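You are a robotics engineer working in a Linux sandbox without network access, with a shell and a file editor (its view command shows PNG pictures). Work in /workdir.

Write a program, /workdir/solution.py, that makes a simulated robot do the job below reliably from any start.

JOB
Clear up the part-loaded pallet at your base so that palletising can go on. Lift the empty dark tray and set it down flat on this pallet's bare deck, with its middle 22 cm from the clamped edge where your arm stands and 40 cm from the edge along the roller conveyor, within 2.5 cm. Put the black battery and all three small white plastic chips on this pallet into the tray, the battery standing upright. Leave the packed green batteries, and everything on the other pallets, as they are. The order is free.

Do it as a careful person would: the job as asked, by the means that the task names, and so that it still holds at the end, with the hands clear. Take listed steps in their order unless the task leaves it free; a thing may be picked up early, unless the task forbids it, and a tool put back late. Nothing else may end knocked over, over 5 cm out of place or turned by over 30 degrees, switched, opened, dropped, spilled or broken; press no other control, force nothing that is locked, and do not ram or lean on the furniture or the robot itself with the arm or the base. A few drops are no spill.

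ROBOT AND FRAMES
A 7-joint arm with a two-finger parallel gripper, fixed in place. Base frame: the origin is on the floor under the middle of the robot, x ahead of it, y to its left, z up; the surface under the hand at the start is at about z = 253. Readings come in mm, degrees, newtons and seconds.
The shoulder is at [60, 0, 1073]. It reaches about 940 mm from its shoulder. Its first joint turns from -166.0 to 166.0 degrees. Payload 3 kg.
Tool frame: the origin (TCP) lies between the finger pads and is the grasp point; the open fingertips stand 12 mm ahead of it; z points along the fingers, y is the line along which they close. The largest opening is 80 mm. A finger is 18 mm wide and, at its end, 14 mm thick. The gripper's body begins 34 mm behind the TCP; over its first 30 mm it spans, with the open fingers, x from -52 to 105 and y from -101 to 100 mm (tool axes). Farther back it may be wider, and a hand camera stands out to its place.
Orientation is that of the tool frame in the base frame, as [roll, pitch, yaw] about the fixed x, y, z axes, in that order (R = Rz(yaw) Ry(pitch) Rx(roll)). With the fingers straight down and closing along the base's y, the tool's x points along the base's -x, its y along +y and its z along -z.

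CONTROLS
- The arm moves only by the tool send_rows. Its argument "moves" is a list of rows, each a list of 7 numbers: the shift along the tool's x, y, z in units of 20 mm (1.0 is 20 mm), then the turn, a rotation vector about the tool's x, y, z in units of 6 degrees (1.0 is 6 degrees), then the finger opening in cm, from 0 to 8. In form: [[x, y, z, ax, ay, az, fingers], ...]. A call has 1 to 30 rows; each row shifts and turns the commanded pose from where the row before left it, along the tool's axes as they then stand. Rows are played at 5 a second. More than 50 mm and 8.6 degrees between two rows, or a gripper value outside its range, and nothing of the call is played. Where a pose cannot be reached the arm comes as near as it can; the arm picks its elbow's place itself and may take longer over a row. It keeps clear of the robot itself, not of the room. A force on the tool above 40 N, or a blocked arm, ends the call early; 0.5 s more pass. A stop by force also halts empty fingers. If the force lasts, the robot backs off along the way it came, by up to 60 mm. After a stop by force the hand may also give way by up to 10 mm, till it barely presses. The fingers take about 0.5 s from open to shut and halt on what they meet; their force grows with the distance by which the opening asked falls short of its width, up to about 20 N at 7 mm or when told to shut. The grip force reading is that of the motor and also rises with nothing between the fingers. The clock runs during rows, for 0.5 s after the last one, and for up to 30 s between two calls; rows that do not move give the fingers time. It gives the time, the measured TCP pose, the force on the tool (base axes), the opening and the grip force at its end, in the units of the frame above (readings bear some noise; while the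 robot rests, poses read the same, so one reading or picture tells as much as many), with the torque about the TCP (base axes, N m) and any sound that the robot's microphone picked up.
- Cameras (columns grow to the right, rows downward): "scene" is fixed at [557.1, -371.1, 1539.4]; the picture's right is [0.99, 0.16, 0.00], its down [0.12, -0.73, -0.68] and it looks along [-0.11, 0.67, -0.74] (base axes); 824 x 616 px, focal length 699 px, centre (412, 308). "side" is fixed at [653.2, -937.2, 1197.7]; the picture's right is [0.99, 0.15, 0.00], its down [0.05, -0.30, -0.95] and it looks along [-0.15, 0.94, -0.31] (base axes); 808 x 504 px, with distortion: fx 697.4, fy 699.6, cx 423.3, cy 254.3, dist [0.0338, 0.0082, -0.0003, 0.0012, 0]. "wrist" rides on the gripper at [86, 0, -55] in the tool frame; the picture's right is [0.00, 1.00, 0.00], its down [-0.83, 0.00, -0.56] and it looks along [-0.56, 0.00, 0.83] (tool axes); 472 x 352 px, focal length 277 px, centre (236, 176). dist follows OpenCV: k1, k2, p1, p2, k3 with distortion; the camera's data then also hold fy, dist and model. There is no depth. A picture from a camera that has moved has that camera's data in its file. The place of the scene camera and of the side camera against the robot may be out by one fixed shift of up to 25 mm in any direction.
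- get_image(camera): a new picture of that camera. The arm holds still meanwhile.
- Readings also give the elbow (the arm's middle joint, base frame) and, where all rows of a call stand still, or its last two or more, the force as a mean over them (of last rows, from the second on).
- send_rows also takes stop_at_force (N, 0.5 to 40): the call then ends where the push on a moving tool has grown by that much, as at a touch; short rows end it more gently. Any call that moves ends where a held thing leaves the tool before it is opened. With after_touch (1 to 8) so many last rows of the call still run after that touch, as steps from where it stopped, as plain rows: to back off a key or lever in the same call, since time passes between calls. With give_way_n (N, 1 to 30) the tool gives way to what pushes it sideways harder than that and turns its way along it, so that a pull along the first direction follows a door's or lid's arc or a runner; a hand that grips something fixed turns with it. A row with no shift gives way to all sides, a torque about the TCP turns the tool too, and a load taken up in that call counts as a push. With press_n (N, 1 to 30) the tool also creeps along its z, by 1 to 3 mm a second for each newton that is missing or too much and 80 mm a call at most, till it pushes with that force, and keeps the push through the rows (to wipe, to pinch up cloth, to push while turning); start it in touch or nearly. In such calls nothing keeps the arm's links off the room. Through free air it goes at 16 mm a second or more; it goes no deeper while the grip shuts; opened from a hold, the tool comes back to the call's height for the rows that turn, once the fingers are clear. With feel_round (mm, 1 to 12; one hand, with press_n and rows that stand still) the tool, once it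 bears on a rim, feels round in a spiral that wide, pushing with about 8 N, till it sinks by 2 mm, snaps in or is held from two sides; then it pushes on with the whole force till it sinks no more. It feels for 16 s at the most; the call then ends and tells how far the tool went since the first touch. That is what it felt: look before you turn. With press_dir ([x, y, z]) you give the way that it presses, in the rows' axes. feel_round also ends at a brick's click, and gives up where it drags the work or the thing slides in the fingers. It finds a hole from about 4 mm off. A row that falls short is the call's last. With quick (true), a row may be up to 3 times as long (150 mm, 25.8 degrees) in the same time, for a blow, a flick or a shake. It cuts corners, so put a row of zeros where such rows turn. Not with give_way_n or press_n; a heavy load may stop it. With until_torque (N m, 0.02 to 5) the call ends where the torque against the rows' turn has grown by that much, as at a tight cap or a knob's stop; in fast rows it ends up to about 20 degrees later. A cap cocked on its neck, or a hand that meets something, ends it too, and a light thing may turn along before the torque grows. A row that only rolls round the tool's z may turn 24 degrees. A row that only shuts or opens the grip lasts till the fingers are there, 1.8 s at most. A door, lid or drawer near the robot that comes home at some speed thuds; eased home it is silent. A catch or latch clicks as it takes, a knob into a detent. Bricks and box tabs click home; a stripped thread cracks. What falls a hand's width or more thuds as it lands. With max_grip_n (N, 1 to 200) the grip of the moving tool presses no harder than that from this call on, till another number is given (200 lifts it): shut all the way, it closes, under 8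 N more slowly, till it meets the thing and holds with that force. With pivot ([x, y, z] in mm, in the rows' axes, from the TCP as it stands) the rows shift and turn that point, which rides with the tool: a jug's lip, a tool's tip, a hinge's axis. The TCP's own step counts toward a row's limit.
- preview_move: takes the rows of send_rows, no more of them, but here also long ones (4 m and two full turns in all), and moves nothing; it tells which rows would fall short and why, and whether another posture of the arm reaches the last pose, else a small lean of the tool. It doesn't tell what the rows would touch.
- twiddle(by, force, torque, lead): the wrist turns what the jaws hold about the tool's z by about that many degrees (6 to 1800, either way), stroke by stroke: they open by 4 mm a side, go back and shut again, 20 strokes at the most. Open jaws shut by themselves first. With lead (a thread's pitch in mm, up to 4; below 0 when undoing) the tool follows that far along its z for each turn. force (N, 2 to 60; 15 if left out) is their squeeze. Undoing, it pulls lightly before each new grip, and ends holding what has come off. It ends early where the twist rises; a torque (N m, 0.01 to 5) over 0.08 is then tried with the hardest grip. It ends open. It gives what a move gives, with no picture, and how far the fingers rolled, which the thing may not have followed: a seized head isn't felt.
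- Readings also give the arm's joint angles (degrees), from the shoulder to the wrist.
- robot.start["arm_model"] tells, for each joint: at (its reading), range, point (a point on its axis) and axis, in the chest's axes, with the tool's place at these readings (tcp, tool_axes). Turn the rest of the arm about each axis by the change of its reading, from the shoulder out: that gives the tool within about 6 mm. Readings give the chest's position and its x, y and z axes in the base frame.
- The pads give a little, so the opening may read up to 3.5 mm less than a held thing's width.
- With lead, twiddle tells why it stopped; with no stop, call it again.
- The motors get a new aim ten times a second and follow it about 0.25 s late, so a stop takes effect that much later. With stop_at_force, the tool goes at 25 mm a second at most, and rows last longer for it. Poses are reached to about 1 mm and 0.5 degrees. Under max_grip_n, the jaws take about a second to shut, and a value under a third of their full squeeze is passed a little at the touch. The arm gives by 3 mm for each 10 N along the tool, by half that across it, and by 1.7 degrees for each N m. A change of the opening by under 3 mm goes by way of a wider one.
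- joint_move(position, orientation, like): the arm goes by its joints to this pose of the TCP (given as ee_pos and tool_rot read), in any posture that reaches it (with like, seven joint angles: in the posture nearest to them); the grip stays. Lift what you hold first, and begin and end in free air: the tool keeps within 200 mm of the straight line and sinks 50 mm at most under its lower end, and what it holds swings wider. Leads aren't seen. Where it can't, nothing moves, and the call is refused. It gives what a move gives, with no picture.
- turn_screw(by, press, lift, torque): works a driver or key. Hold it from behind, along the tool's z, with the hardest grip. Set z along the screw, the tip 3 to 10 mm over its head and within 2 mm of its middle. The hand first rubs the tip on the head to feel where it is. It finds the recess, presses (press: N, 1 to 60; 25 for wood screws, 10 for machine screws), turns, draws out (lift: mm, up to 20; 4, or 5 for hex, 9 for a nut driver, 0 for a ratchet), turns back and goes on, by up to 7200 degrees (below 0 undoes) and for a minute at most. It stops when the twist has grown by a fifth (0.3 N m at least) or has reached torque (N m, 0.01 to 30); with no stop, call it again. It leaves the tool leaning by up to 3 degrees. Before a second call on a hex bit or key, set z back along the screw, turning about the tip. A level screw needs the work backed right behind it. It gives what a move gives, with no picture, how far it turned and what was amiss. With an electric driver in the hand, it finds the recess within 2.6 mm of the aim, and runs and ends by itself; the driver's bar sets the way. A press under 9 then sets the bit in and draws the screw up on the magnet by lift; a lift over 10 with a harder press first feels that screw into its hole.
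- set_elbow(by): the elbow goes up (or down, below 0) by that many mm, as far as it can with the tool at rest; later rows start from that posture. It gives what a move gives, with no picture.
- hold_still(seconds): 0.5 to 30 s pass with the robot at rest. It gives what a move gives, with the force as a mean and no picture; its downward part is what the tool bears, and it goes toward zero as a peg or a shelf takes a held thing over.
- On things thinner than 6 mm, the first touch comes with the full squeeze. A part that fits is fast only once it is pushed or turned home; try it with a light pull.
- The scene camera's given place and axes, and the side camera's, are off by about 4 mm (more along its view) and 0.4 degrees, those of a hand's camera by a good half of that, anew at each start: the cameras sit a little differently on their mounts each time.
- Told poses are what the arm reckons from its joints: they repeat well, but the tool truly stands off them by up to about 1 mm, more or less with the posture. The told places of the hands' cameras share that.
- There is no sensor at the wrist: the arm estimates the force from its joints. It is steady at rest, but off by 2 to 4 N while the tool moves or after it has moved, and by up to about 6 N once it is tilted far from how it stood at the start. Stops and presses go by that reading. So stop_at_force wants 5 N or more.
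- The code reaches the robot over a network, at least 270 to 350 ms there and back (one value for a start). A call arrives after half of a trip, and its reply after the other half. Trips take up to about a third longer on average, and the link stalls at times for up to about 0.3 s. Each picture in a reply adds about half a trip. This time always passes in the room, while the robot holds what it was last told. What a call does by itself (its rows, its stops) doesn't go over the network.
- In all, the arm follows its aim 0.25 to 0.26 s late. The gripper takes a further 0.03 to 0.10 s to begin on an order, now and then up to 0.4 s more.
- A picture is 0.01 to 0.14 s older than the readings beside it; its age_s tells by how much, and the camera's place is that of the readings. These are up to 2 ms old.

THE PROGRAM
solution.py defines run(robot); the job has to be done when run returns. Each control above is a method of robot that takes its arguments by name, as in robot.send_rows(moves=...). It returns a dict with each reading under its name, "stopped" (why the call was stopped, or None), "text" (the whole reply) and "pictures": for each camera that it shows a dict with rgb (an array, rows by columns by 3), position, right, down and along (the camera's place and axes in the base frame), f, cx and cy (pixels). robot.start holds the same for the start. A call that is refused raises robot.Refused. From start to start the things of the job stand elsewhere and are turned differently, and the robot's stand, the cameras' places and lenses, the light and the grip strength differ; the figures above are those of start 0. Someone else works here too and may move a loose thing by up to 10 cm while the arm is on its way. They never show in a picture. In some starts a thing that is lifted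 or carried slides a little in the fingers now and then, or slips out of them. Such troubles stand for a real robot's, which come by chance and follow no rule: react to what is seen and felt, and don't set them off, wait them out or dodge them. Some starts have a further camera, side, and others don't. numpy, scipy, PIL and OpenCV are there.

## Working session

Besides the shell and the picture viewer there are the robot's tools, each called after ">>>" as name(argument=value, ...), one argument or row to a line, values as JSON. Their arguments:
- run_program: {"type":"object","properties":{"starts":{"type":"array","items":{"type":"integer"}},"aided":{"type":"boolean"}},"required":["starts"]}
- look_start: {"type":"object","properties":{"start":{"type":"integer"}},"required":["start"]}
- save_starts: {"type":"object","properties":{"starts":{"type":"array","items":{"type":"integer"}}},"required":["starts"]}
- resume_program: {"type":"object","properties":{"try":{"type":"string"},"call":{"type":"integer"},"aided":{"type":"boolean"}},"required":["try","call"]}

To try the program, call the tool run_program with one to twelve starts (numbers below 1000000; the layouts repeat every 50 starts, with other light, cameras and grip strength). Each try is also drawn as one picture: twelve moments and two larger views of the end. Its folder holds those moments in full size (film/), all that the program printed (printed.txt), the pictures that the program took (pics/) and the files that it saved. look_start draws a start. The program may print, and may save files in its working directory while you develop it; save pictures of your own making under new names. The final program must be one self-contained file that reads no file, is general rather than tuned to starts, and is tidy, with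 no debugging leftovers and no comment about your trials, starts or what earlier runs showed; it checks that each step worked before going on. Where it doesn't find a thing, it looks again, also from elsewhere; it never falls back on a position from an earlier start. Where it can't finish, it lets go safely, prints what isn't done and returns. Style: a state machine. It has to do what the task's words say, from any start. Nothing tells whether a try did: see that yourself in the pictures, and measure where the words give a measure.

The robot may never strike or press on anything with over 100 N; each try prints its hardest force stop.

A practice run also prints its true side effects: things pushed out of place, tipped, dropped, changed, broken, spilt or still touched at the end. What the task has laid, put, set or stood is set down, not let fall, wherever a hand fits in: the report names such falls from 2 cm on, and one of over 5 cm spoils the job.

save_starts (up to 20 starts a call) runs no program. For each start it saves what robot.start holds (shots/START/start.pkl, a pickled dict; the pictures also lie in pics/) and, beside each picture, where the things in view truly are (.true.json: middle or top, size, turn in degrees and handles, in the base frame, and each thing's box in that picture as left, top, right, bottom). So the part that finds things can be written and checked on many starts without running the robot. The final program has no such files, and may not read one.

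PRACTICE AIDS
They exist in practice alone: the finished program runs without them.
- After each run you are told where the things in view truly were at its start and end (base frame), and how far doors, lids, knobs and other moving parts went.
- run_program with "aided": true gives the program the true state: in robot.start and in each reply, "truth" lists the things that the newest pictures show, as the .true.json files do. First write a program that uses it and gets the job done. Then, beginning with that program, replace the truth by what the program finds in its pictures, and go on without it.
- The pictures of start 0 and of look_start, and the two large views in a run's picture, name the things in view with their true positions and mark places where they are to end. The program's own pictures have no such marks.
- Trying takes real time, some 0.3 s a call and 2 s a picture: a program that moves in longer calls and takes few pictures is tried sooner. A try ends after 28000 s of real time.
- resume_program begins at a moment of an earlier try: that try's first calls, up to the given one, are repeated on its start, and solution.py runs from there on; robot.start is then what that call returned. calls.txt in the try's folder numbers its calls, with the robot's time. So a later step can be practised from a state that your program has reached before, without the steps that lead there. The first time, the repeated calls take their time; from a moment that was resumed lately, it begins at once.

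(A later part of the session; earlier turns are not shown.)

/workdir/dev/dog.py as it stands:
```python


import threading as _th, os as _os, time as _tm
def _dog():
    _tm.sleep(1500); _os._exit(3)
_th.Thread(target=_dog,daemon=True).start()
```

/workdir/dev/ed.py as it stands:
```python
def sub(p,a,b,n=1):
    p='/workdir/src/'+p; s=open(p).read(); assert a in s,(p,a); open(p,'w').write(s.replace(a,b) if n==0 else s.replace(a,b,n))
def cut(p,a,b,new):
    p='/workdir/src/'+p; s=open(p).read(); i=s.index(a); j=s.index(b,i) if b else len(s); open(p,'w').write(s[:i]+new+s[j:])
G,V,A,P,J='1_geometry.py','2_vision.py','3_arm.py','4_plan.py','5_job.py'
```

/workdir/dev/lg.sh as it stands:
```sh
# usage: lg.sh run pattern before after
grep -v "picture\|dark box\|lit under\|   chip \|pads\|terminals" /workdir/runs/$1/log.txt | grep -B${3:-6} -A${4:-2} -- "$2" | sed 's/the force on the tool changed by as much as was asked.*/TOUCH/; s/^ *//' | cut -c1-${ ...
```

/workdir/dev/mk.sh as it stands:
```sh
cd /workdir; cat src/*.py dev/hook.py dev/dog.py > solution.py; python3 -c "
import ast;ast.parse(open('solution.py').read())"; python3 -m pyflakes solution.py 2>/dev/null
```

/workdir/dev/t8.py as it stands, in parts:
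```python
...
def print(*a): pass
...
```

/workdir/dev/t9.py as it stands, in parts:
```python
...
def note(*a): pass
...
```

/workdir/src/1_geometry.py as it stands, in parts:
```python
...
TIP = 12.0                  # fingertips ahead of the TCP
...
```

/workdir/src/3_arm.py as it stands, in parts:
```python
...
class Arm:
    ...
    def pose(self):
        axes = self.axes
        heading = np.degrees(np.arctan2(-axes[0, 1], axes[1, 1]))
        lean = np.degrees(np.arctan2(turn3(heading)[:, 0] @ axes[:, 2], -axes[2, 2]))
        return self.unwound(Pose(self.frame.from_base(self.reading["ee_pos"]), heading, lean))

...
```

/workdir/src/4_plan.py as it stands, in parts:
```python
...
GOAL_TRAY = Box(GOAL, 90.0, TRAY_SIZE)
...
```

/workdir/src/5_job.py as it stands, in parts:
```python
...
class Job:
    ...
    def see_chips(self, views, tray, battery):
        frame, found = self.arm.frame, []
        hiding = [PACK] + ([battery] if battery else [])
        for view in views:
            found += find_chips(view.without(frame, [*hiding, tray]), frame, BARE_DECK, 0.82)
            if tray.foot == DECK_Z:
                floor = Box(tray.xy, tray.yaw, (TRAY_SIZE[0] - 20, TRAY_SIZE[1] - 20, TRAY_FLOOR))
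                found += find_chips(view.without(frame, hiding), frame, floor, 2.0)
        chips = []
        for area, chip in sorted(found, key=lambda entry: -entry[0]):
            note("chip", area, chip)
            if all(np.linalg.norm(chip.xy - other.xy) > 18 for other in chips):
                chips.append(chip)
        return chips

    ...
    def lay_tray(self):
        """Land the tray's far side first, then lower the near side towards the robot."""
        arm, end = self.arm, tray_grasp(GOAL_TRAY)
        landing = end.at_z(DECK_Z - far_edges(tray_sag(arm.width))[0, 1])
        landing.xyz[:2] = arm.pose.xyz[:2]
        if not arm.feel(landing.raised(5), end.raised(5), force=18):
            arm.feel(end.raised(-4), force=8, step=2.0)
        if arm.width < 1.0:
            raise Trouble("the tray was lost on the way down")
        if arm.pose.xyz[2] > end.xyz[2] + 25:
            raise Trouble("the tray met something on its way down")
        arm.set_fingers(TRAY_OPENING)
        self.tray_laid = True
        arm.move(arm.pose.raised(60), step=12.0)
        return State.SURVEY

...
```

>>> run_program(
  starts=[113,101,103,104,108,109,112,114,116,117,119,120],
)

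```text
start 113: the program ran to its end; ended at 367 s after 162 calls; force stops 0; side effects: none; picture: runs/024_start113/film.png
truly, at the start (base frame, mm): dark tray middle [860.0, -100.0, 730.0], turned -90.0 degrees; near left pallet top [490.0, -134.0, 620.0], turned -90.0 degrees; plastic chip middle [450.0, 10.0, 622.0], turned -12.0 degrees; plastic chip middle [323.0, -252.0, 622.0], turned 79.0 degrees; plastic chip middle [525.0, 279.0, 622.0], turned -154.0 degrees; battery middle [626.0, 155.0, 667.0], turned -171.0 degrees; pallet clamp middle [277.0, -430.0, 581.0], slid to -0.2 (shut 0.0, open 45.0)
truly, at the end (base frame, mm): dark tray middle [518.0, -228.0, 645.0], turned -90.0 degrees; near left pallet top [490.0, -134.0, 620.0], turned -90.0 degrees; plastic chip middle [455.0, -69.0, 626.0], turned -76.0 degrees; plastic chip middle [438.0, -386.0, 626.0], turned 79.0 degrees; plastic chip middle [516.0, -66.0, 626.0], turned -111.0 degrees; battery middle [519.0, -228.0, 671.0], turned -170.0 degrees
truly, parts that move: pallet clamp slides from 0 (shut) to 45 (open) mm: -0.2 at the start, -0.2 to -0.2 on the way, -0.2 at the end
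GRIP: the fingers missed it
The tray is in its place and holds the battery and all the chips.
troubles 1 t 366.0

start 101: the program ran to its end; ended at 374 s after 157 calls; force stops 0; side effects: none; picture: runs/024_start101/film.png
truly, at the start (base frame, mm): dark tray middle [679.0, 537.0, 730.0], turned -45.0 degrees; near left pallet top [441.0, 252.0, 620.0], turned -45.0 degrees; plastic chip middle [266.0, 635.0, 622.0], turned -23.0 degrees; plastic chip middle [598.0, 72.0, 622.0], turned 16.0 degrees; plastic chip middle [130.0, 416.0, 622.0], turned 2.0 degrees; battery middle [202.0, 481.0, 667.0], turned 19.0 degrees; pallet clamp middle [47.0, 344.0, 581.0], slid to -0.2 (shut 0.0, open 45.0)
truly, at the end (base frame, mm): dark tray middle [529.0, 205.0, 645.0], turned -45.0 degrees; near left pallet top [441.0, 252.0, 620.0], turned -45.0 degrees; plastic chip middle [473.0, 374.0, 626.0], turned -46.0 degrees; plastic chip middle [655.0, 102.0, 626.0], turned -37.0 degrees; plastic chip middle [444.0, 347.0, 626.0], turned -44.0 degrees; battery middle [524.0, 204.0, 671.0], turned 19.0 degrees
truly, parts that move: pallet clamp slides from 0 (shut) to 45 (open) mm: -0.2 at the start, -0.2 to -0.2 on the way, -0.2 at the end
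GRIP: the fingers missed it
The tray is in its place and holds the battery and all the chips.
troubles 1 t 373.6

start 103: the program ran to its end; ended at 361 s after 160 calls; force stops 0; side effects: none; picture: runs/024_start103/film.png
truly, at the start (base frame, mm): dark tray middle [749.0, 467.0, 730.0], turned -45.0 degrees; near left pallet top [512.0, 181.0, 620.0], turned -45.0 degrees; plastic chip middle [529.0, 173.0, 622.0], turned -5.0 degrees; plastic chip middle [587.0, 113.0, 622.0], turned 39.0 degrees; plastic chip middle [375.0, 472.0, 622.0], turned 64.0 degrees; battery middle [237.0, 453.0, 667.0], turned 115.0 degrees
truly, at the end (base frame, mm): dark tray middle [602.0, 136.0, 645.0], turned -45.0 degrees; near left pallet top [512.0, 181.0, 620.0], turned -45.0 degrees; plastic chip middle [534.0, 291.0, 626.0], turned -28.0 degrees; plastic chip middle [661.0, -30.0, 626.0], turned 22.0 degrees; plastic chip middle [503.0, 264.0, 626.0], turned -26.0 degrees; battery middle [604.0, 136.0, 671.0], turned 116.0 degrees
truly, parts that move: pallet clamp slides from 0 (shut) to 45 (open) mm: -0.2 at the start, -0.2 to -0.2 on the way, -0.2 at the end
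CARRY: a move was cut short: stopped in row 23: the held thing left the tool; the commanded pose is now the measured one
GRIP: the fingers missed it
The tray is in its place and holds the battery and all the chips.
troubles 2 t 360.5

start 104: the program ran to its end; ended at 342 s after 148 calls; force stops 0; side effects: none; picture: runs/024_start104/film.png
truly, at the start (base frame, mm): dark tray middle [750.0, 467.0, 730.0], turned -45.0 degrees; near left pallet top [512.0, 181.0, 620.0], turned -45.0 degrees; plastic chip middle [495.0, 255.0, 622.0], turned 105.0 degrees; plastic chip middle [554.0, 186.0, 622.0], turned 45.0 degrees; plastic chip middle [276.0, 530.0, 622.0], turned 126.0 degrees; battery middle [203.0, 452.0, 667.0], turned -159.0 degrees; light green battery middle [556.0, 494.0, 662.0], turned -45.0 degrees; light green battery middle [475.0, 575.0, 662.0], turned -45.0 degrees; light green battery middle [637.0, 413.0, 662.0], turned -45.0 degrees; light green battery middle [607.0, 544.0, 662.0], turned -45.0 degrees; light green battery middle [526.0, 624.0, 662.0], turned -45.0 degrees; light green battery middle [394.0, 656.0, 662.0], turned -45.0 degrees
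truly, at the end (base frame, mm): dark tray middle [599.0, 135.0, 645.0], turned -45.0 degrees; near left pallet top [512.0, 181.0, 620.0], turned -45.0 degrees; plastic chip middle [427.0, 190.0, 626.0], turned 125.0 degrees; plastic chip middle [540.0, 304.0, 626.0], turned -21.0 degrees; plastic chip middle [582.0, 290.0, 626.0], turned 55.0 degrees; battery middle [598.0, 135.0, 671.0], turned 178.0 degrees
truly, parts that move: pallet clamp slides from 0 (shut) to 45 (open) mm: -0.2 at the start, -0.2 to -0.2 on the way, -0.2 at the end
The tray is in its place and holds the battery and all the chips.
troubles 0 t 341.1

start 108: the program ran to its end; ended at 380 s after 161 calls; force stops 0; side effects: none; picture: runs/024_start108/film.png
truly, at the start (base frame, mm): dark tray middle [714.0, 573.0, 730.0], turned -45.0 degrees; near left pallet top [477.0, 287.0, 620.0], turned -45.0 degrees; plastic chip middle [365.0, 470.0, 622.0], turned -33.0 degrees; plastic chip middle [606.0, 50.0, 622.0], turned -111.0 degrees; plastic chip middle [148.0, 646.0, 622.0], turned -69.0 degrees; battery middle [285.0, 310.0, 667.0], turned -172.0 degrees
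truly, at the end (base frame, mm): dark tray middle [563.0, 242.0, 645.0], turned -45.0 degrees; near left pallet top [477.0, 287.0, 620.0], turned -45.0 degrees; plastic chip middle [460.0, 368.0, 626.0], turned -28.0 degrees; plastic chip middle [662.0, 115.0, 626.0], turned 160.0 degrees; plastic chip middle [489.0, 398.0, 626.0], turned -68.0 degrees; battery middle [560.0, 242.0, 671.0], turned -174.0 degrees
truly, parts that move: pallet clamp slides from 0 (shut) to 45 (open) mm: -0.2 at the start, -0.2 to -0.2 on the way, -0.2 at the end
GRIP: the fingers missed it
The tray is in its place and holds the battery and all the chips.
troubles 1 t 379.1

start 109: the program ran to its end; ended at 344 s after 141 calls; force stops 0; side effects: none; picture: runs/024_start109/film.png
truly, at the start (base frame, mm): dark tray middle [714.0, 502.0, 730.0], turned -45.0 degrees; near left pallet top [477.0, 216.0, 620.0], turned -45.0 degrees; plastic chip middle [238.0, 545.0, 622.0], turned 86.0 degrees; plastic chip middle [569.0, 170.0, 622.0], turned -140.0 degrees; plastic chip middle [373.0, 533.0, 622.0], turned 78.0 degrees; battery middle [241.0, 443.0, 667.0], turned -30.0 degrees
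truly, at the end (base frame, mm): dark tray middle [562.0, 168.0, 645.0], turned -45.0 degrees; near left pallet top [477.0, 216.0, 620.0], turned -45.0 degrees; plastic chip middle [415.0, 259.0, 626.0], turned 114.0 degrees; plastic chip middle [677.0, 52.0, 626.0], turned 149.0 degrees; plastic chip middle [383.0, 232.0, 626.0], turned 116.0 degrees; battery middle [552.0, 172.0, 671.0], turned -30.0 degrees
truly, parts that move: pallet clamp slides from 0 (shut) to 45 (open) mm: -0.2 at the start, -0.2 to -0.2 on the way, -0.2 at the end
GRIP: the fingers missed it
The tray is in its place and holds the battery and all the chips.
troubles 1 t 342.8

start 112: the program ran to its end; ended at 435 s after 193 calls; force stops 0; side effects: none; picture: runs/024_start112/film.png
truly, at the start (base frame, mm): dark tray middle [714.0, 502.0, 730.0], turned -45.0 degrees; near left pallet top [477.0, 216.0, 620.0], turned -45.0 degrees; plastic chip middle [387.0, 490.0, 622.0], turned 6.0 degrees; plastic chip middle [556.0, 95.0, 622.0], turned 31.0 degrees; plastic chip middle [204.0, 592.0, 622.0], turned 58.0 degrees; battery middle [241.0, 439.0, 667.0], turned -74.0 degrees; light green battery middle [440.0, 611.0, 662.0], turned -45.0 degrees; light green battery middle [359.0, 691.0, 662.0], turned -45.0 degrees
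truly, at the end (base frame, mm): dark tray middle [564.0, 170.0, 645.0], turned -45.0 degrees; near left pallet top [477.0, 216.0, 620.0], turned -45.0 degrees; plastic chip middle [511.0, 334.0, 626.0], turned -28.0 degrees; plastic chip middle [617.0, 4.0, 626.0], turned 132.0 degrees; plastic chip middle [390.0, 228.0, 626.0], turned 142.0 degrees; battery middle [562.0, 175.0, 671.0], turned -74.0 degrees
truly, parts that move: pallet clamp slides from 0 (shut) to 45 (open) mm: -0.2 at the start, -0.2 to -0.2 on the way, -0.2 at the end
GRIP: the fingers missed it
LAY_TRAY: the tray met something on its way down
CARRY: a move was cut short: stopped in row 8: the held thing left the tool; the commanded pose is now the measured one
CARRY: a move was cut short: stopped in row 23: the held thing left the tool; the commanded pose is now the measured one
The tray is in its place and holds the battery and all the chips.
troubles 4 t 434.7

start 114: the program ran to its end; ended at 322 s after 139 calls; force stops 0; side effects: none; picture: runs/024_start114/film.png
truly, at the start (base frame, mm): dark tray middle [714.0, 502.0, 730.0], turned -45.0 degrees; near left pallet top [477.0, 216.0, 620.0], turned -45.0 degrees; plastic chip middle [338.0, 529.0, 622.0], turned -35.0 degrees; plastic chip middle [723.0, -42.0, 622.0], turned 95.0 degrees; plastic chip middle [318.0, 444.0, 622.0], turned -175.0 degrees; battery middle [215.0, 332.0, 667.0], turned 157.0 degrees
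truly, at the end (base frame, mm): dark tray middle [569.0, 172.0, 645.0], turned -45.0 degrees; near left pallet top [477.0, 216.0, 620.0], turned -45.0 degrees; plastic chip middle [399.0, 229.0, 626.0], turned -57.0 degrees; plastic chip middle [655.0, 31.0, 626.0], turned 122.0 degrees; plastic chip middle [429.0, 259.0, 626.0], turned 120.0 degrees; battery middle [568.0, 174.0, 671.0], turned 157.0 degrees
truly, parts that move: pallet clamp slides from 0 (shut) to 45 (open) mm: -0.2 at the start, -0.2 to -0.2 on the way, -0.2 at the end
The tray is in its place and holds the battery and all the chips.
troubles 0 t 321.7

start 116: the program ran to its end; ended at 354 s after 150 calls; force stops 0; side effects: none; picture: runs/024_start116/film.png
truly, at the start (base frame, mm): dark tray middle [643.0, 573.0, 730.0], turned -45.0 degrees; near left pallet top [406.0, 287.0, 620.0], turned -45.0 degrees; plastic chip middle [381.0, 449.0, 622.0], turned -92.0 degrees; plastic chip middle [501.0, -13.0, 622.0], turned -148.0 degrees; plastic chip middle [8.0, 562.0, 622.0], turned 81.0 degrees; battery middle [230.0, 619.0, 667.0], turned -158.0 degrees; pallet clamp middle [465.0, -73.0, 581.0], slid to -0.2 (shut 0.0, open 45.0)
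truly, at the end (base frame, mm): dark tray middle [493.0, 239.0, 645.0], turned -45.0 degrees; near left pallet top [406.0, 287.0, 620.0], turned -45.0 degrees; plastic chip middle [406.0, 381.0, 626.0], turned -49.0 degrees; plastic chip middle [549.0, 66.0, 626.0], turned 144.0 degrees; plastic chip middle [449.0, 397.0, 626.0], turned 104.0 degrees; battery middle [488.0, 237.0, 671.0], turned -158.0 degrees
truly, parts that move: pallet clamp slides from 0 (shut) to 45 (open) mm: -0.2 at the start, -0.2 to -0.2 on the way, -0.2 at the end
The tray is in its place and holds the battery and all the chips.
troubles 0 t 352.9

start 117: the program ran to its end; ended at 379 s after 162 calls; force stops 0; side effects: none; picture: runs/024_start117/film.png
truly, at the start (base frame, mm): dark tray middle [714.0, 502.0, 730.0], turned -45.0 degrees; near left pallet top [477.0, 217.0, 620.0], turned -45.0 degrees; plastic chip middle [551.0, 333.0, 622.0], turned 19.0 degrees; plastic chip middle [520.0, 224.0, 622.0], turned 85.0 degrees; plastic chip middle [165.0, 463.0, 622.0], turned -78.0 degrees; battery middle [262.0, 303.0, 667.0], turned -55.0 degrees; light green battery middle [439.0, 611.0, 662.0], turned -45.0 degrees; light green battery middle [358.0, 691.0, 662.0], turned -45.0 degrees
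truly, at the end (base frame, mm): dark tray middle [564.0, 167.0, 645.0], turned -45.0 degrees; near left pallet top [477.0, 217.0, 620.0], turned -45.0 degrees; plastic chip middle [503.0, 336.0, 626.0], turned -38.0 degrees; plastic chip middle [475.0, 309.0, 626.0], turned -43.0 degrees; plastic chip middle [419.0, 252.0, 626.0], turned -53.0 degrees; battery middle [561.0, 169.0, 671.0], turned -54.0 degrees
truly, parts that move: pallet clamp slides from 0 (shut) to 45 (open) mm: -0.2 at the start, -0.2 to -0.2 on the way, -0.2 at the end
CARRY_TRAY: a move was cut short: stopped in row 27: the held thing left the tool; the commanded pose is now the measured one
The tray is in its place and holds the battery and all the chips.
troubles 1 t 378.6

start 119: the program ran to its end; ended at 334 s after 150 calls; force stops 0; side effects: none; picture: runs/024_start119/film.png
truly, at the start (base frame, mm): dark tray middle [860.0, -100.0, 730.0], turned -90.0 degrees; near left pallet top [490.0, -134.0, 620.0], turned -90.0 degrees; plastic chip middle [362.0, -123.0, 622.0], turned -34.0 degrees; plastic chip middle [379.0, -340.0, 622.0], turned -129.0 degrees; plastic chip middle [561.0, 242.0, 622.0], turned 98.0 degrees; battery middle [448.0, 258.0, 667.0], turned -105.0 degrees
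truly, at the end (base frame, mm): dark tray middle [517.0, -229.0, 645.0], turned -90.0 degrees; near left pallet top [490.0, -134.0, 620.0], turned -90.0 degrees; plastic chip middle [434.0, -69.0, 626.0], turned -61.0 degrees; plastic chip middle [435.0, -389.0, 626.0], turned -99.0 degrees; plastic chip middle [595.0, -68.0, 626.0], turned 98.0 degrees; battery middle [515.0, -229.0, 671.0], turned -104.0 degrees
truly, parts that move: pallet clamp slides from 0 (shut) to 45 (open) mm: -0.2 at the start, -0.2 to -0.2 on the way, -0.2 at the end
The tray is in its place and holds the battery and all the chips.
troubles 0 t 333.9

start 120: the program ran to its end; ended at 412 s after 179 calls; force stops 0; side effects: none; picture: runs/024_start120/film.png
truly, at the start (base frame, mm): dark tray middle [714.0, 502.0, 730.0], turned -45.0 degrees; near left pallet top [477.0, 217.0, 620.0], turned -45.0 degrees; plastic chip middle [425.0, 316.0, 622.0], turned -91.0 degrees; plastic chip middle [559.0, 185.0, 622.0], turned 137.0 degrees; plastic chip middle [224.0, 523.0, 622.0], turned 167.0 degrees; battery middle [291.0, 549.0, 667.0], turned -40.0 degrees; light green battery middle [520.0, 530.0, 662.0], turned -45.0 degrees; pallet clamp middle [83.0, 309.0, 581.0], slid to -0.2 (shut 0.0, open 45.0); light green battery middle [439.0, 611.0, 662.0], turned -45.0 degrees; light green battery middle [601.0, 449.0, 662.0], turned -45.0 degrees
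truly, at the end (base frame, mm): dark tray middle [562.0, 169.0, 645.0], turned -45.0 degrees; near left pallet top [477.0, 217.0, 620.0], turned -45.0 degrees; plastic chip middle [468.0, 315.0, 626.0], turned 156.0 degrees; plastic chip middle [386.0, 227.0, 626.0], turned 153.0 degrees; plastic chip middle [496.0, 341.0, 626.0], turned 163.0 degrees; battery middle [556.0, 173.0, 671.0], turned -39.0 degrees
truly, parts that move: pallet clamp slides from 0 (shut) to 45 (open) mm: -0.2 at the start, -0.2 to -0.2 on the way, -0.2 at the end
CARRY: a move was cut short: stopped in row 8: the held thing left the tool; the commanded pose is now the measured one
GRIP: the fingers missed it
CARRY: a move was cut short: stopped in row 19: the held thing left the tool; the commanded pose is now the measured one
The tray is in its place and holds the battery and all the chips.
troubles 3 t 411.8
```

```bash
cd /workdir && for s in 113 101 103 108 109 112 120; do echo "--- $s"; python3 - <<E
import re
L=open('runs/024_start$s/log.txt').read().split('\n')
for i,l in enumerate(L):
    if 'fingers missed' in l:
        j=max(k for k in range(i) if 'close look' in L[k] or 'tray close' in L[k])
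        print(L[j].strip()[:150])
        for k in range(j+1,i):
            if L[k].strip().startswith('#') : print('   ',L[k].strip()[:110])
        k=next(k for k in range(i,len(L)) if '== choose' in L[k])
        seen=[]
        for m in L[i:k]:
            if m.strip().startswith('chip') or 'dark box 97' in m: print('      ',m.strip()[:100])
E
done; sh dev/lg.sh 024_start112 "met something" 16 30
```

```text
--- 113
close look Box([151.2 638. ] 0 z620) [-1.5 -4.8] 0.00
    # 20 send_rows [151.1 637.4 632.4] F [-3.9, -1.1, 10.6] w 44.10 stopped in row 9: the force on the tool change
       dark box 97.00 620.00 0.75 Box([333.  784.8] 10 z620)
       chip 396 Box([229.8 626.3] 162 z620)
       chip 387 Box([228.5 622.2] 162 z620)
       chip 375 Box([229.2 623.9] 0 z620)
       chip 371 Box([228.9 912.3] 27 z620)
       chip 368 Box([228.1 910. ] 18 z620)
       chip 347 Box([ 24.4 378.1] 72 z620)
       chip 336 Box([ 24.1 376.7] 75 z620)
       chip 330 Box([ 23.8 375.9] 75 z620)
--- 101
close look Box([175.6 259.3] 141 z620) [1.8 1.5] 6.00
    # 20 send_rows [175.8 259.6 632.3] F [2.0, 1.9, 1.6] w 44.10 stopped in row 8: the force on the tool changed b
       dark box 97.00 620.00 0.70 Box([182.4 822.8] 154 z620)
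       chip 393 Box([ 86.6 829.7] 135 z620)
       chip 382 Box([335.8 887.5] 108 z620)
       chip 373 Box([ 86.8 830.8] 135 z620)
       chip 373 Box([336.1 888.9] 105 z620)
       chip 345 Box([232.8 241.3] 135 z620)
       chip 335 Box([232.5 242.2] 135 z620)
--- 103
close look Box([298.  798.6] 9 z620) [-0.8  1.7] -3.00
    # 134 send_rows [297.6 798.4 632.2] F [0.8, -0.3, 1.0] w 44.00 stopped in row 9: the force on the tool changed
       dark box 97.00 620.00 0.52 Box([  2.  925.9] 1 z620)
       chip 501 Box([283.6 557.7] 99 z623)
       chip 498 Box([283.1 557.4] 102 z623)
       chip 484 Box([282.3 558.3] 108 z623)
       chip 423 Box([146.1 241.7] 153 z623)
       chip 395 Box([145.6 241.7] 147 z623)
       chip 393 Box([256.5 880.5] 12 z620)
       chip 382 Box([256.  881.8] 0 z620)
--- 108
close look Box([124.9  70.1] 0 z620) [ 0.3 -2.1] 0.00
    # 97 send_rows [125.2  68.9 632.3] F [-1.1, 1.7, 1.0] w 43.90 stopped in row 8: the force on the tool changed 
       dark box 97.00 620.00 0.78 Box([ 99.7 829.8] 141 z620)
       chip 474 Box([235.4 563.8] 96 z623)
       chip 473 Box([234.9 564.1] 102 z623)
       chip 455 Box([236.  563.8] 99 z623)
       chip 390 Box([211.1 980.4] 72 z620)
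       chip 362 Box([197.2  38.9] 0 z620)
--- 109
close look Box([340.9 790.9] 27 z620) [-1.5 -1.1] 0.00
    # 96 send_rows [341.6 790.5 631.7] F [-1.9, 0.9, 2.0] w 44.00 stopped in row 9: the force on the tool changed 
       dark box 97.00 620.00 0.57 Box([  1.6 928.2] 2 z620)
       chip 374 Box([216.6 238. ] 96 z623)
       chip 358 Box([216.  237.9] 99 z623)
       chip 354 Box([339.9 851.2] 33 z620)
       chip 349 Box([256.4 898.1] 39 z620)
       chip 345 Box([255.7 896.1] 36 z620)
       chip 320 Box([339.  849.3] 27 z620)
--- 112
close look Box([158.  352.3] 0 z620) [-1.1  0.3] 0.00
    # 20 send_rows [157.4 352.5 632.6] F [-2.0, 1.2, 1.0] w 44.00 stopped in row 8: the force on the tool changed 
       dark box 97.00 620.00 0.77 Box([177.9 814.6] 61 z620)
       chip 380 Box([317.4 751.9] 135 z620)
       chip 372 Box([317.4 749.5] 135 z620)
       chip 361 Box([261.5 949. ] 0 z620)
       chip 336 Box([261.8 951. ] 6 z620)
       chip 331 Box([ 98.6 363. ] 168 z620)
       chip 323 Box([ 98.8 357.5] 159 z620)
       chip 310 Box([ 98.6 359.9] 162 z620)
--- 120
close look Box([228.1 390.4] 84 z620) [ 1.  -7.1] -6.00
    # 38 send_rows [228.3 390.5 632.3] F [-0.9, 1.9, 0.6] w 44.10 stopped in row 9: the force on the tool changed 
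       dark box 97.00 620.00 0.75 Box([294.2 859.3] 95 z620)
       chip 392 Box([225.6 603.6] 45 z620)
       chip 384 Box([225.7 603. ] 45 z620)
       chip 371 Box([225.1 602.3] 45 z620)
       chip 365 Box([230.4 889.8] 117 z620)
       chip 362 Box([230.4 891.6] 117 z620)
       chip 320 Box([249.9 493.3] 90 z620)
       chip 312 Box([250.1 493.1] 84 z620)
       chip 291 Box([249.5 492.6] 90 z620)
errand  Box([ 98.6 363. ] 168 z620) Pose([ 98.6 363.  632. ] h-12 l0) room 46.00 -> Box([100.  90.] 236 z620) Pose([100.  90. 634.] h55 l0)
close look Box([ 97.1 358.3] 0 z620) [-1.5 -4.7] 12.00
== grip call 33 t=62.9 Pose([ 97.9 363.7 700.9] h-12 l0) w 44.00 F [1.0, 0.2, 0.0] q [ 15  35  -3 140  24   5 -44]
# 36 send_rows [ 97.6 357.6 632.6] F [-1.7, 1.3, -0.6] w 44.00 stopped in row 7: TOUCH
== carry call 37 t=73.9 Pose([ 97.6 357.4 632.9] h-12 l-0) w 16.40 F [-1.6, 1.2, 1.5] q [ 11  48   0 133  23   0 -45]
== set_down call 39 t=79.9 Pose([ 99.2  90.2 646.5] h55 l-0) w 16.40 F [-2.4, -0.9, 0.3] q [ -17   61    6   92  -10   28 -106]
== survey call 42 t=85.2 Pose([100.5  90.3 673.9] h56 l0) w 44.40 F [-0.7, 0.1, 0.0] q [ -17   57    5   95   -9   28 -108]
== choose call 50 t=98.9 Pose([ 399.2  528.5 1018.6] h0 l-8) w 80.00 F [-1.7, 0.9, 0.6] q [24 29 15 85 -8 75 -4]
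== grip_tray call 50 t=98.9 Pose([ 399.2  528.5 1018.6] h0 l-8) w 80.00 F [-1.7, 0.9, 0.6] q [24 29 15 85 -8 75 -4]
tray close Box([557.3 519.9] 90 z705)
== carry_tray call 55 t=113.3 Pose([407.3 525.9 724.1] h90 l-0) w 2.90 F [-0.4, -0.7, 1.5] q [ 18  55  19  92 -26  37 -84]
sag 1.27 783.20 3.10
sag 2.23 790.40 4.40
sag 2.54 795.70 3.60
== lay_tray call 59 t=123.9 Pose([ 72.3 400.2 796.8] h90 l0) w 5.00 F [-1.3, -0.6, -4.0] q [ -19   15   23  153  -24   14 -108]
# 60 send_rows [ 72.4 400.2 677.5] F [-2.1, -0.1, -1.7] w 2.80 stopped in row 27: TOUCH
PRINT LAY_TRAY: the tray met something on its way down
== recover call 60 t=130.3 Pose([ 72.4 400.2 677.5] h90 l-0) w 2.80 F [-2.1, -0.1, -1.7] q [  4  38  -2 143 -40  -2 -93]
# 61 send_rows [ 72.3 400.2 677.6] F [-1.1, 0.6, -2.2] w 2.80 stopped in row 3: TOUCH
== survey call 63 t=136.1 Pose([ 71.5 400.5 799. ] h90 l0) w 32.80 F [-1.0, 1.9, -1.4] q [ -20   15   24  153  -25   15 -108]
== choose call 69 t=146.5 Pose([ 170.8  759.4 1061.3] h-0 l-24) w 79.70 F [-1.6, -2.4, -0.7] q [ 14  -4  44 121   8  86  10]
== grip_tray call 69 t=146.5 Pose([ 170.8  759.4 1061.3] h-0 l-24) w 79.70 F [-1.6, -2.4, -0.7] q [ 14  -4  44 121   8  86  10]
tray close Box([217.8 394.1] 90 z620)
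== carry_tray call 74 t=160.7 Pose([ 70.3 401.7 638.4] h90 l-0) w 2.90 F [0.9, -0.9, 1.2] q [   9   45   -3  142  -17   -8 -111]
sag 9.77 690.20 6.50
sag 11.00 739.00 5.70
sag 11.62 745.80 6.10
== lay_tray call 78 t=167.4 Pose([ 74.8 400.8 746.2] h90 l-0) w 6.50 F [-1.1, -0.8, -3.5] q [   1   24    4  151  -19    5 -111]
# 80 send_rows [ 71.1 399.1 639.6] F [-0.9, 0.0, -2.3] w 3.00 stopped in row 5: TOUCH
== survey call 82 t=178.5 Pose([ 71.7 399.5 699.1] h90 l-0) w 50.20 F [-1.7, -0.4, 0.4] q [   5   34    0  147  -22   -1 -109]
== choose call 88 t=189.3 Pose([ 169.8  760.  1058.8] h0 l-24) w 80.00 F [-1.1, -1.3, -0.1] q [ 26  -3  32 121   7  85  11]
== approach call 89 t=189.3 Pose([ 169.8  760.  1058.8] h0 l-24) w 80.00 F [-1.1, -1.3, -0.1] q [ 26  -3  32 121   7  85  11]
errand  Box([101.7  94.8] 57 z620) Pose([101.7  94.8 632. ] h57 l0) room 24.00 -> Box([138.  239.4] 80 z623) Pose([138.  239.4 641. ] h80 l0)
close look Box([101.1  91.3] 57 z620) [-0.6 -3.6] 0.00
== grip call 91 t=198.3 Pose([102.4  94.  702.9] h57 l-0) w 44.00 F [-1.1, -2.3, 1.2] q [ -18   52    6   98  -10   30 -108]
# 94 send_rows [100.1  91.3 632.5] F [-1.8, 0.4, 0.2] w 43.90 stopped in row 9: TOUCH
== carry call 95 t=209.7 Pose([100.   90.8 632.6] h57 l0) w 16.30 F [-2.3, -0.4, 0.5] q [ -18   63    6   91  -10   27 -107]
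== set_down call 97 t=214.4 Pose([138.5 239.6 653.1] h79 l0) w 16.30 F [0.7, 0.5, 1.6] q [ -10   51    8  114  -21   16 -110]
== survey call 100 t=219.8 Pose([138.3 239.1 680.8] h80 l-0) w 44.30 F [-1.2, -1.4, -0.4] q [ -11   47    8  117  -21   18 -110]
== choose call 106 t=230.1 Pose([ 169.3  759.8 1060.5] h0 l-24) w 80.00 F [-1.1, -0.2, 0.3] q [ 30  -3  29 121   7  86  11]
== approach call 107 t=230.1 Pose([ 169.3  759.8 1060.5] h0 l-24) w 80.00 F [-1.1, -0.2, 0.3] q [ 30  -3  29 121   7  86  11]
errand  Box([317.6 749.2] 135 z620) Pose([317.6 749.2 632. ] h-25 l0) room 10.56 -> Box([297.2 559.8] 90 z623) Pose([297.2 559.8 641. ] h-70 l0)
close look Box([318.3 751.6] 135 z620) [0.7 2.4] 0.00
== grip call 109 t=237.2 Pose([318.1 749.1 702. ] h-25 l0) w 44.00 F [-2.0, -2.0, 0.2] q [ 44  46  10 113 -20  23  50]
# 112 send_rows [318.9 752.  632.7] F [-1.1, 0.0, -1.2] w 44.00 stopped in row 10: TOUCH
== carry call 113 t=249.1 Pose([318.9 752.3 632.8] h-25 l-0) w 16.70 F [-0.5, -0.8, -0.9] q [ 46  56   8 106 -21  19  50]
# 115 send_rows [308.1 654.  688.6] F [-0.8, -2.2, 0.0] w 0.00 stopped in row 8: the held thing left the tool; the commanded pose is now the measured one []
```

```bash
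cd /workdir && cat > solution.py <<'E'
from PIL import Image
import numpy as np
def run(robot):
    for c in ('scene','wrist','side'):
        try:
            p=robot.get_image(camera=c)['pictures'][c]
            Image.fromarray(np.asarray(p['rgb'],np.uint8)).save(f'peek_{c}.png')
        except Exception as e: print(e)
    print(robot.start['text'][:900])
E
```

```text
(no output)
```

>>> resume_program(
  try="024_start112",
  call=60,
)

```text
start 112: the program ran to its end; ended at 132 s after 3 calls; force stops 0; side effects: tray is still touched; picture: runs/025_start112/film.png
truly, at the start (base frame, mm): dark tray middle [714.0, 502.0, 730.0], turned -45.0 degrees; near left pallet top [477.0, 216.0, 620.0], turned -45.0 degrees; plastic chip middle [387.0, 490.0, 622.0], turned 6.0 degrees; plastic chip middle [556.0, 95.0, 622.0], turned 31.0 degrees; plastic chip middle [204.0, 592.0, 622.0], turned 58.0 degrees; battery middle [241.0, 439.0, 667.0], turned -74.0 degrees; light green battery middle [440.0, 611.0, 662.0], turned -45.0 degrees; light green battery middle [359.0, 691.0, 662.0], turned -45.0 degrees
truly, at the end (base frame, mm): dark tray middle [564.0, 172.0, 645.0], turned -45.0 degrees; near left pallet top [477.0, 216.0, 620.0], turned -45.0 degrees; plastic chip middle [387.0, 490.0, 622.0], turned 6.0 degrees; plastic chip middle [204.0, 592.0, 622.0], turned 58.0 degrees; battery middle [241.0, 439.0, 667.0], turned -74.0 degrees; pallet clamp middle [535.0, -143.0, 581.0], slid to -0.2 (shut 0.0, open 45.0); light green battery middle [682.0, 368.0, 662.0], turned -45.0 degrees; light green battery middle [763.0, 287.0, 662.0], turned -45.0 degrees; light green battery middle [602.0, 449.0, 662.0], turned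 -45.0 degrees; light green battery middle [844.0, 206.0, 662.0], turned -45.0 degrees; light green battery middle [733.0, 417.0, 662.0], turned -45.0 degrees; light green battery middle [814.0, 336.0, 662.0], turned -45.0 degrees
truly, parts that move: pallet clamp slides from 0 (shut) to 45 (open) mm: -0.2 at the start, -0.2 to -0.2 on the way, -0.2 at the end
clock: 130.3
ee_pos: [459.4, 66.8, 677.3]
tool_rot: [-179.8, -0.1, -45.1]
force: [-2.1, -0.1, -1.7]
wrist_torque: [0.27, -0.07, -0.01]
gripper_width: 2.8
finger_force: 35.1
joint angles: [3.8, 38.3, -2.1, 143.2, -39.6, -2.2, -93.2]
elbow: [320.1, 13.9, 1269.8]
joints allow a turn about the tool's z of: [300.0, -140.0]
chest position: [-0.0, -0.2, 1073.0]
chest axes: [[1.0, 0.0, -0.0001], [0.0, 1.0, 0.0], [0.0001, 0.0, 1.0]]
stopped in row 27: the force on the tool changed by as much as was asked; the commanded pose now lies on the row's line, as far along as the tool got
```

```bash
cd /workdir && cp dev/final_v1.py solution.py; ls runs/025_start112 runs/025_start112/pics
```

```text
runs/025_start112:
calls.txt
film
film.png
peek_scene.png
peek_side.png
peek_wrist.png
pics
printed.txt
solution.py

runs/025_start112/pics:
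081_scene.json
081_scene.png
082_wrist.json
082_wrist.png
083_side.json
083_side.png
```

View /workdir/runs/025_start112/film.png

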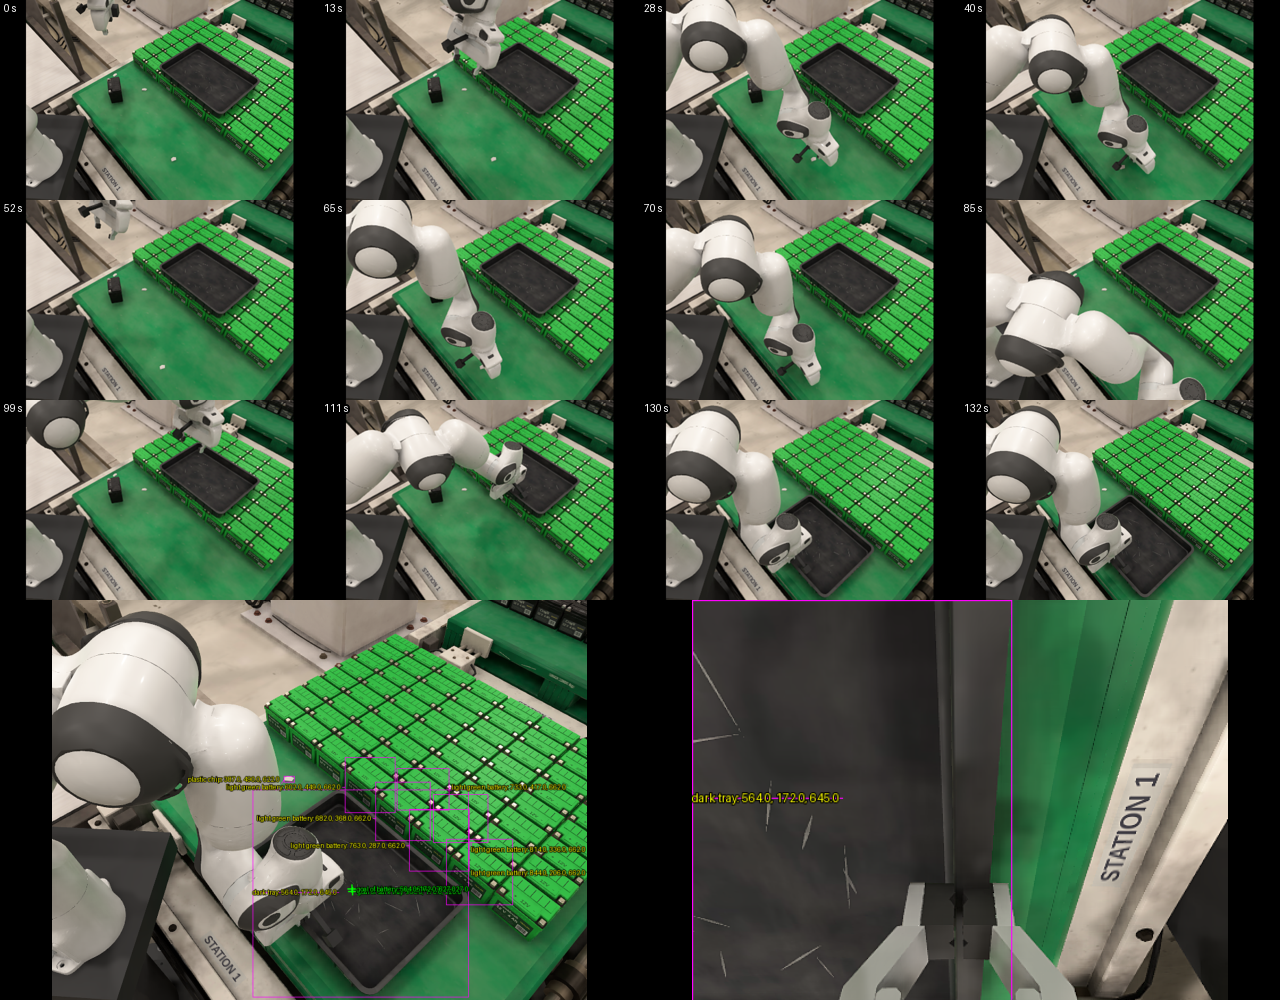

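```bash
cd /workdir && python3 - <<'E'
import sys; sys.path.insert(0,'dev')
from ed import *
sub(J,'''        if arm.pose.xyz[2] > end.xyz[2] + 25:
''','''        if arm.pose.xyz[2] - TIP > GOAL_TRAY.top:
''')
sub(J,'''        for area, chip in sorted(found, key=lambda entry: -entry[0]):
            note("chip", area, chip)
''','''        for _, chip in sorted(found, key=lambda entry: -entry[0]):
            note("chip", _, chip)
''')
E
sh dev/mk.sh
```

```text
(no output)
```

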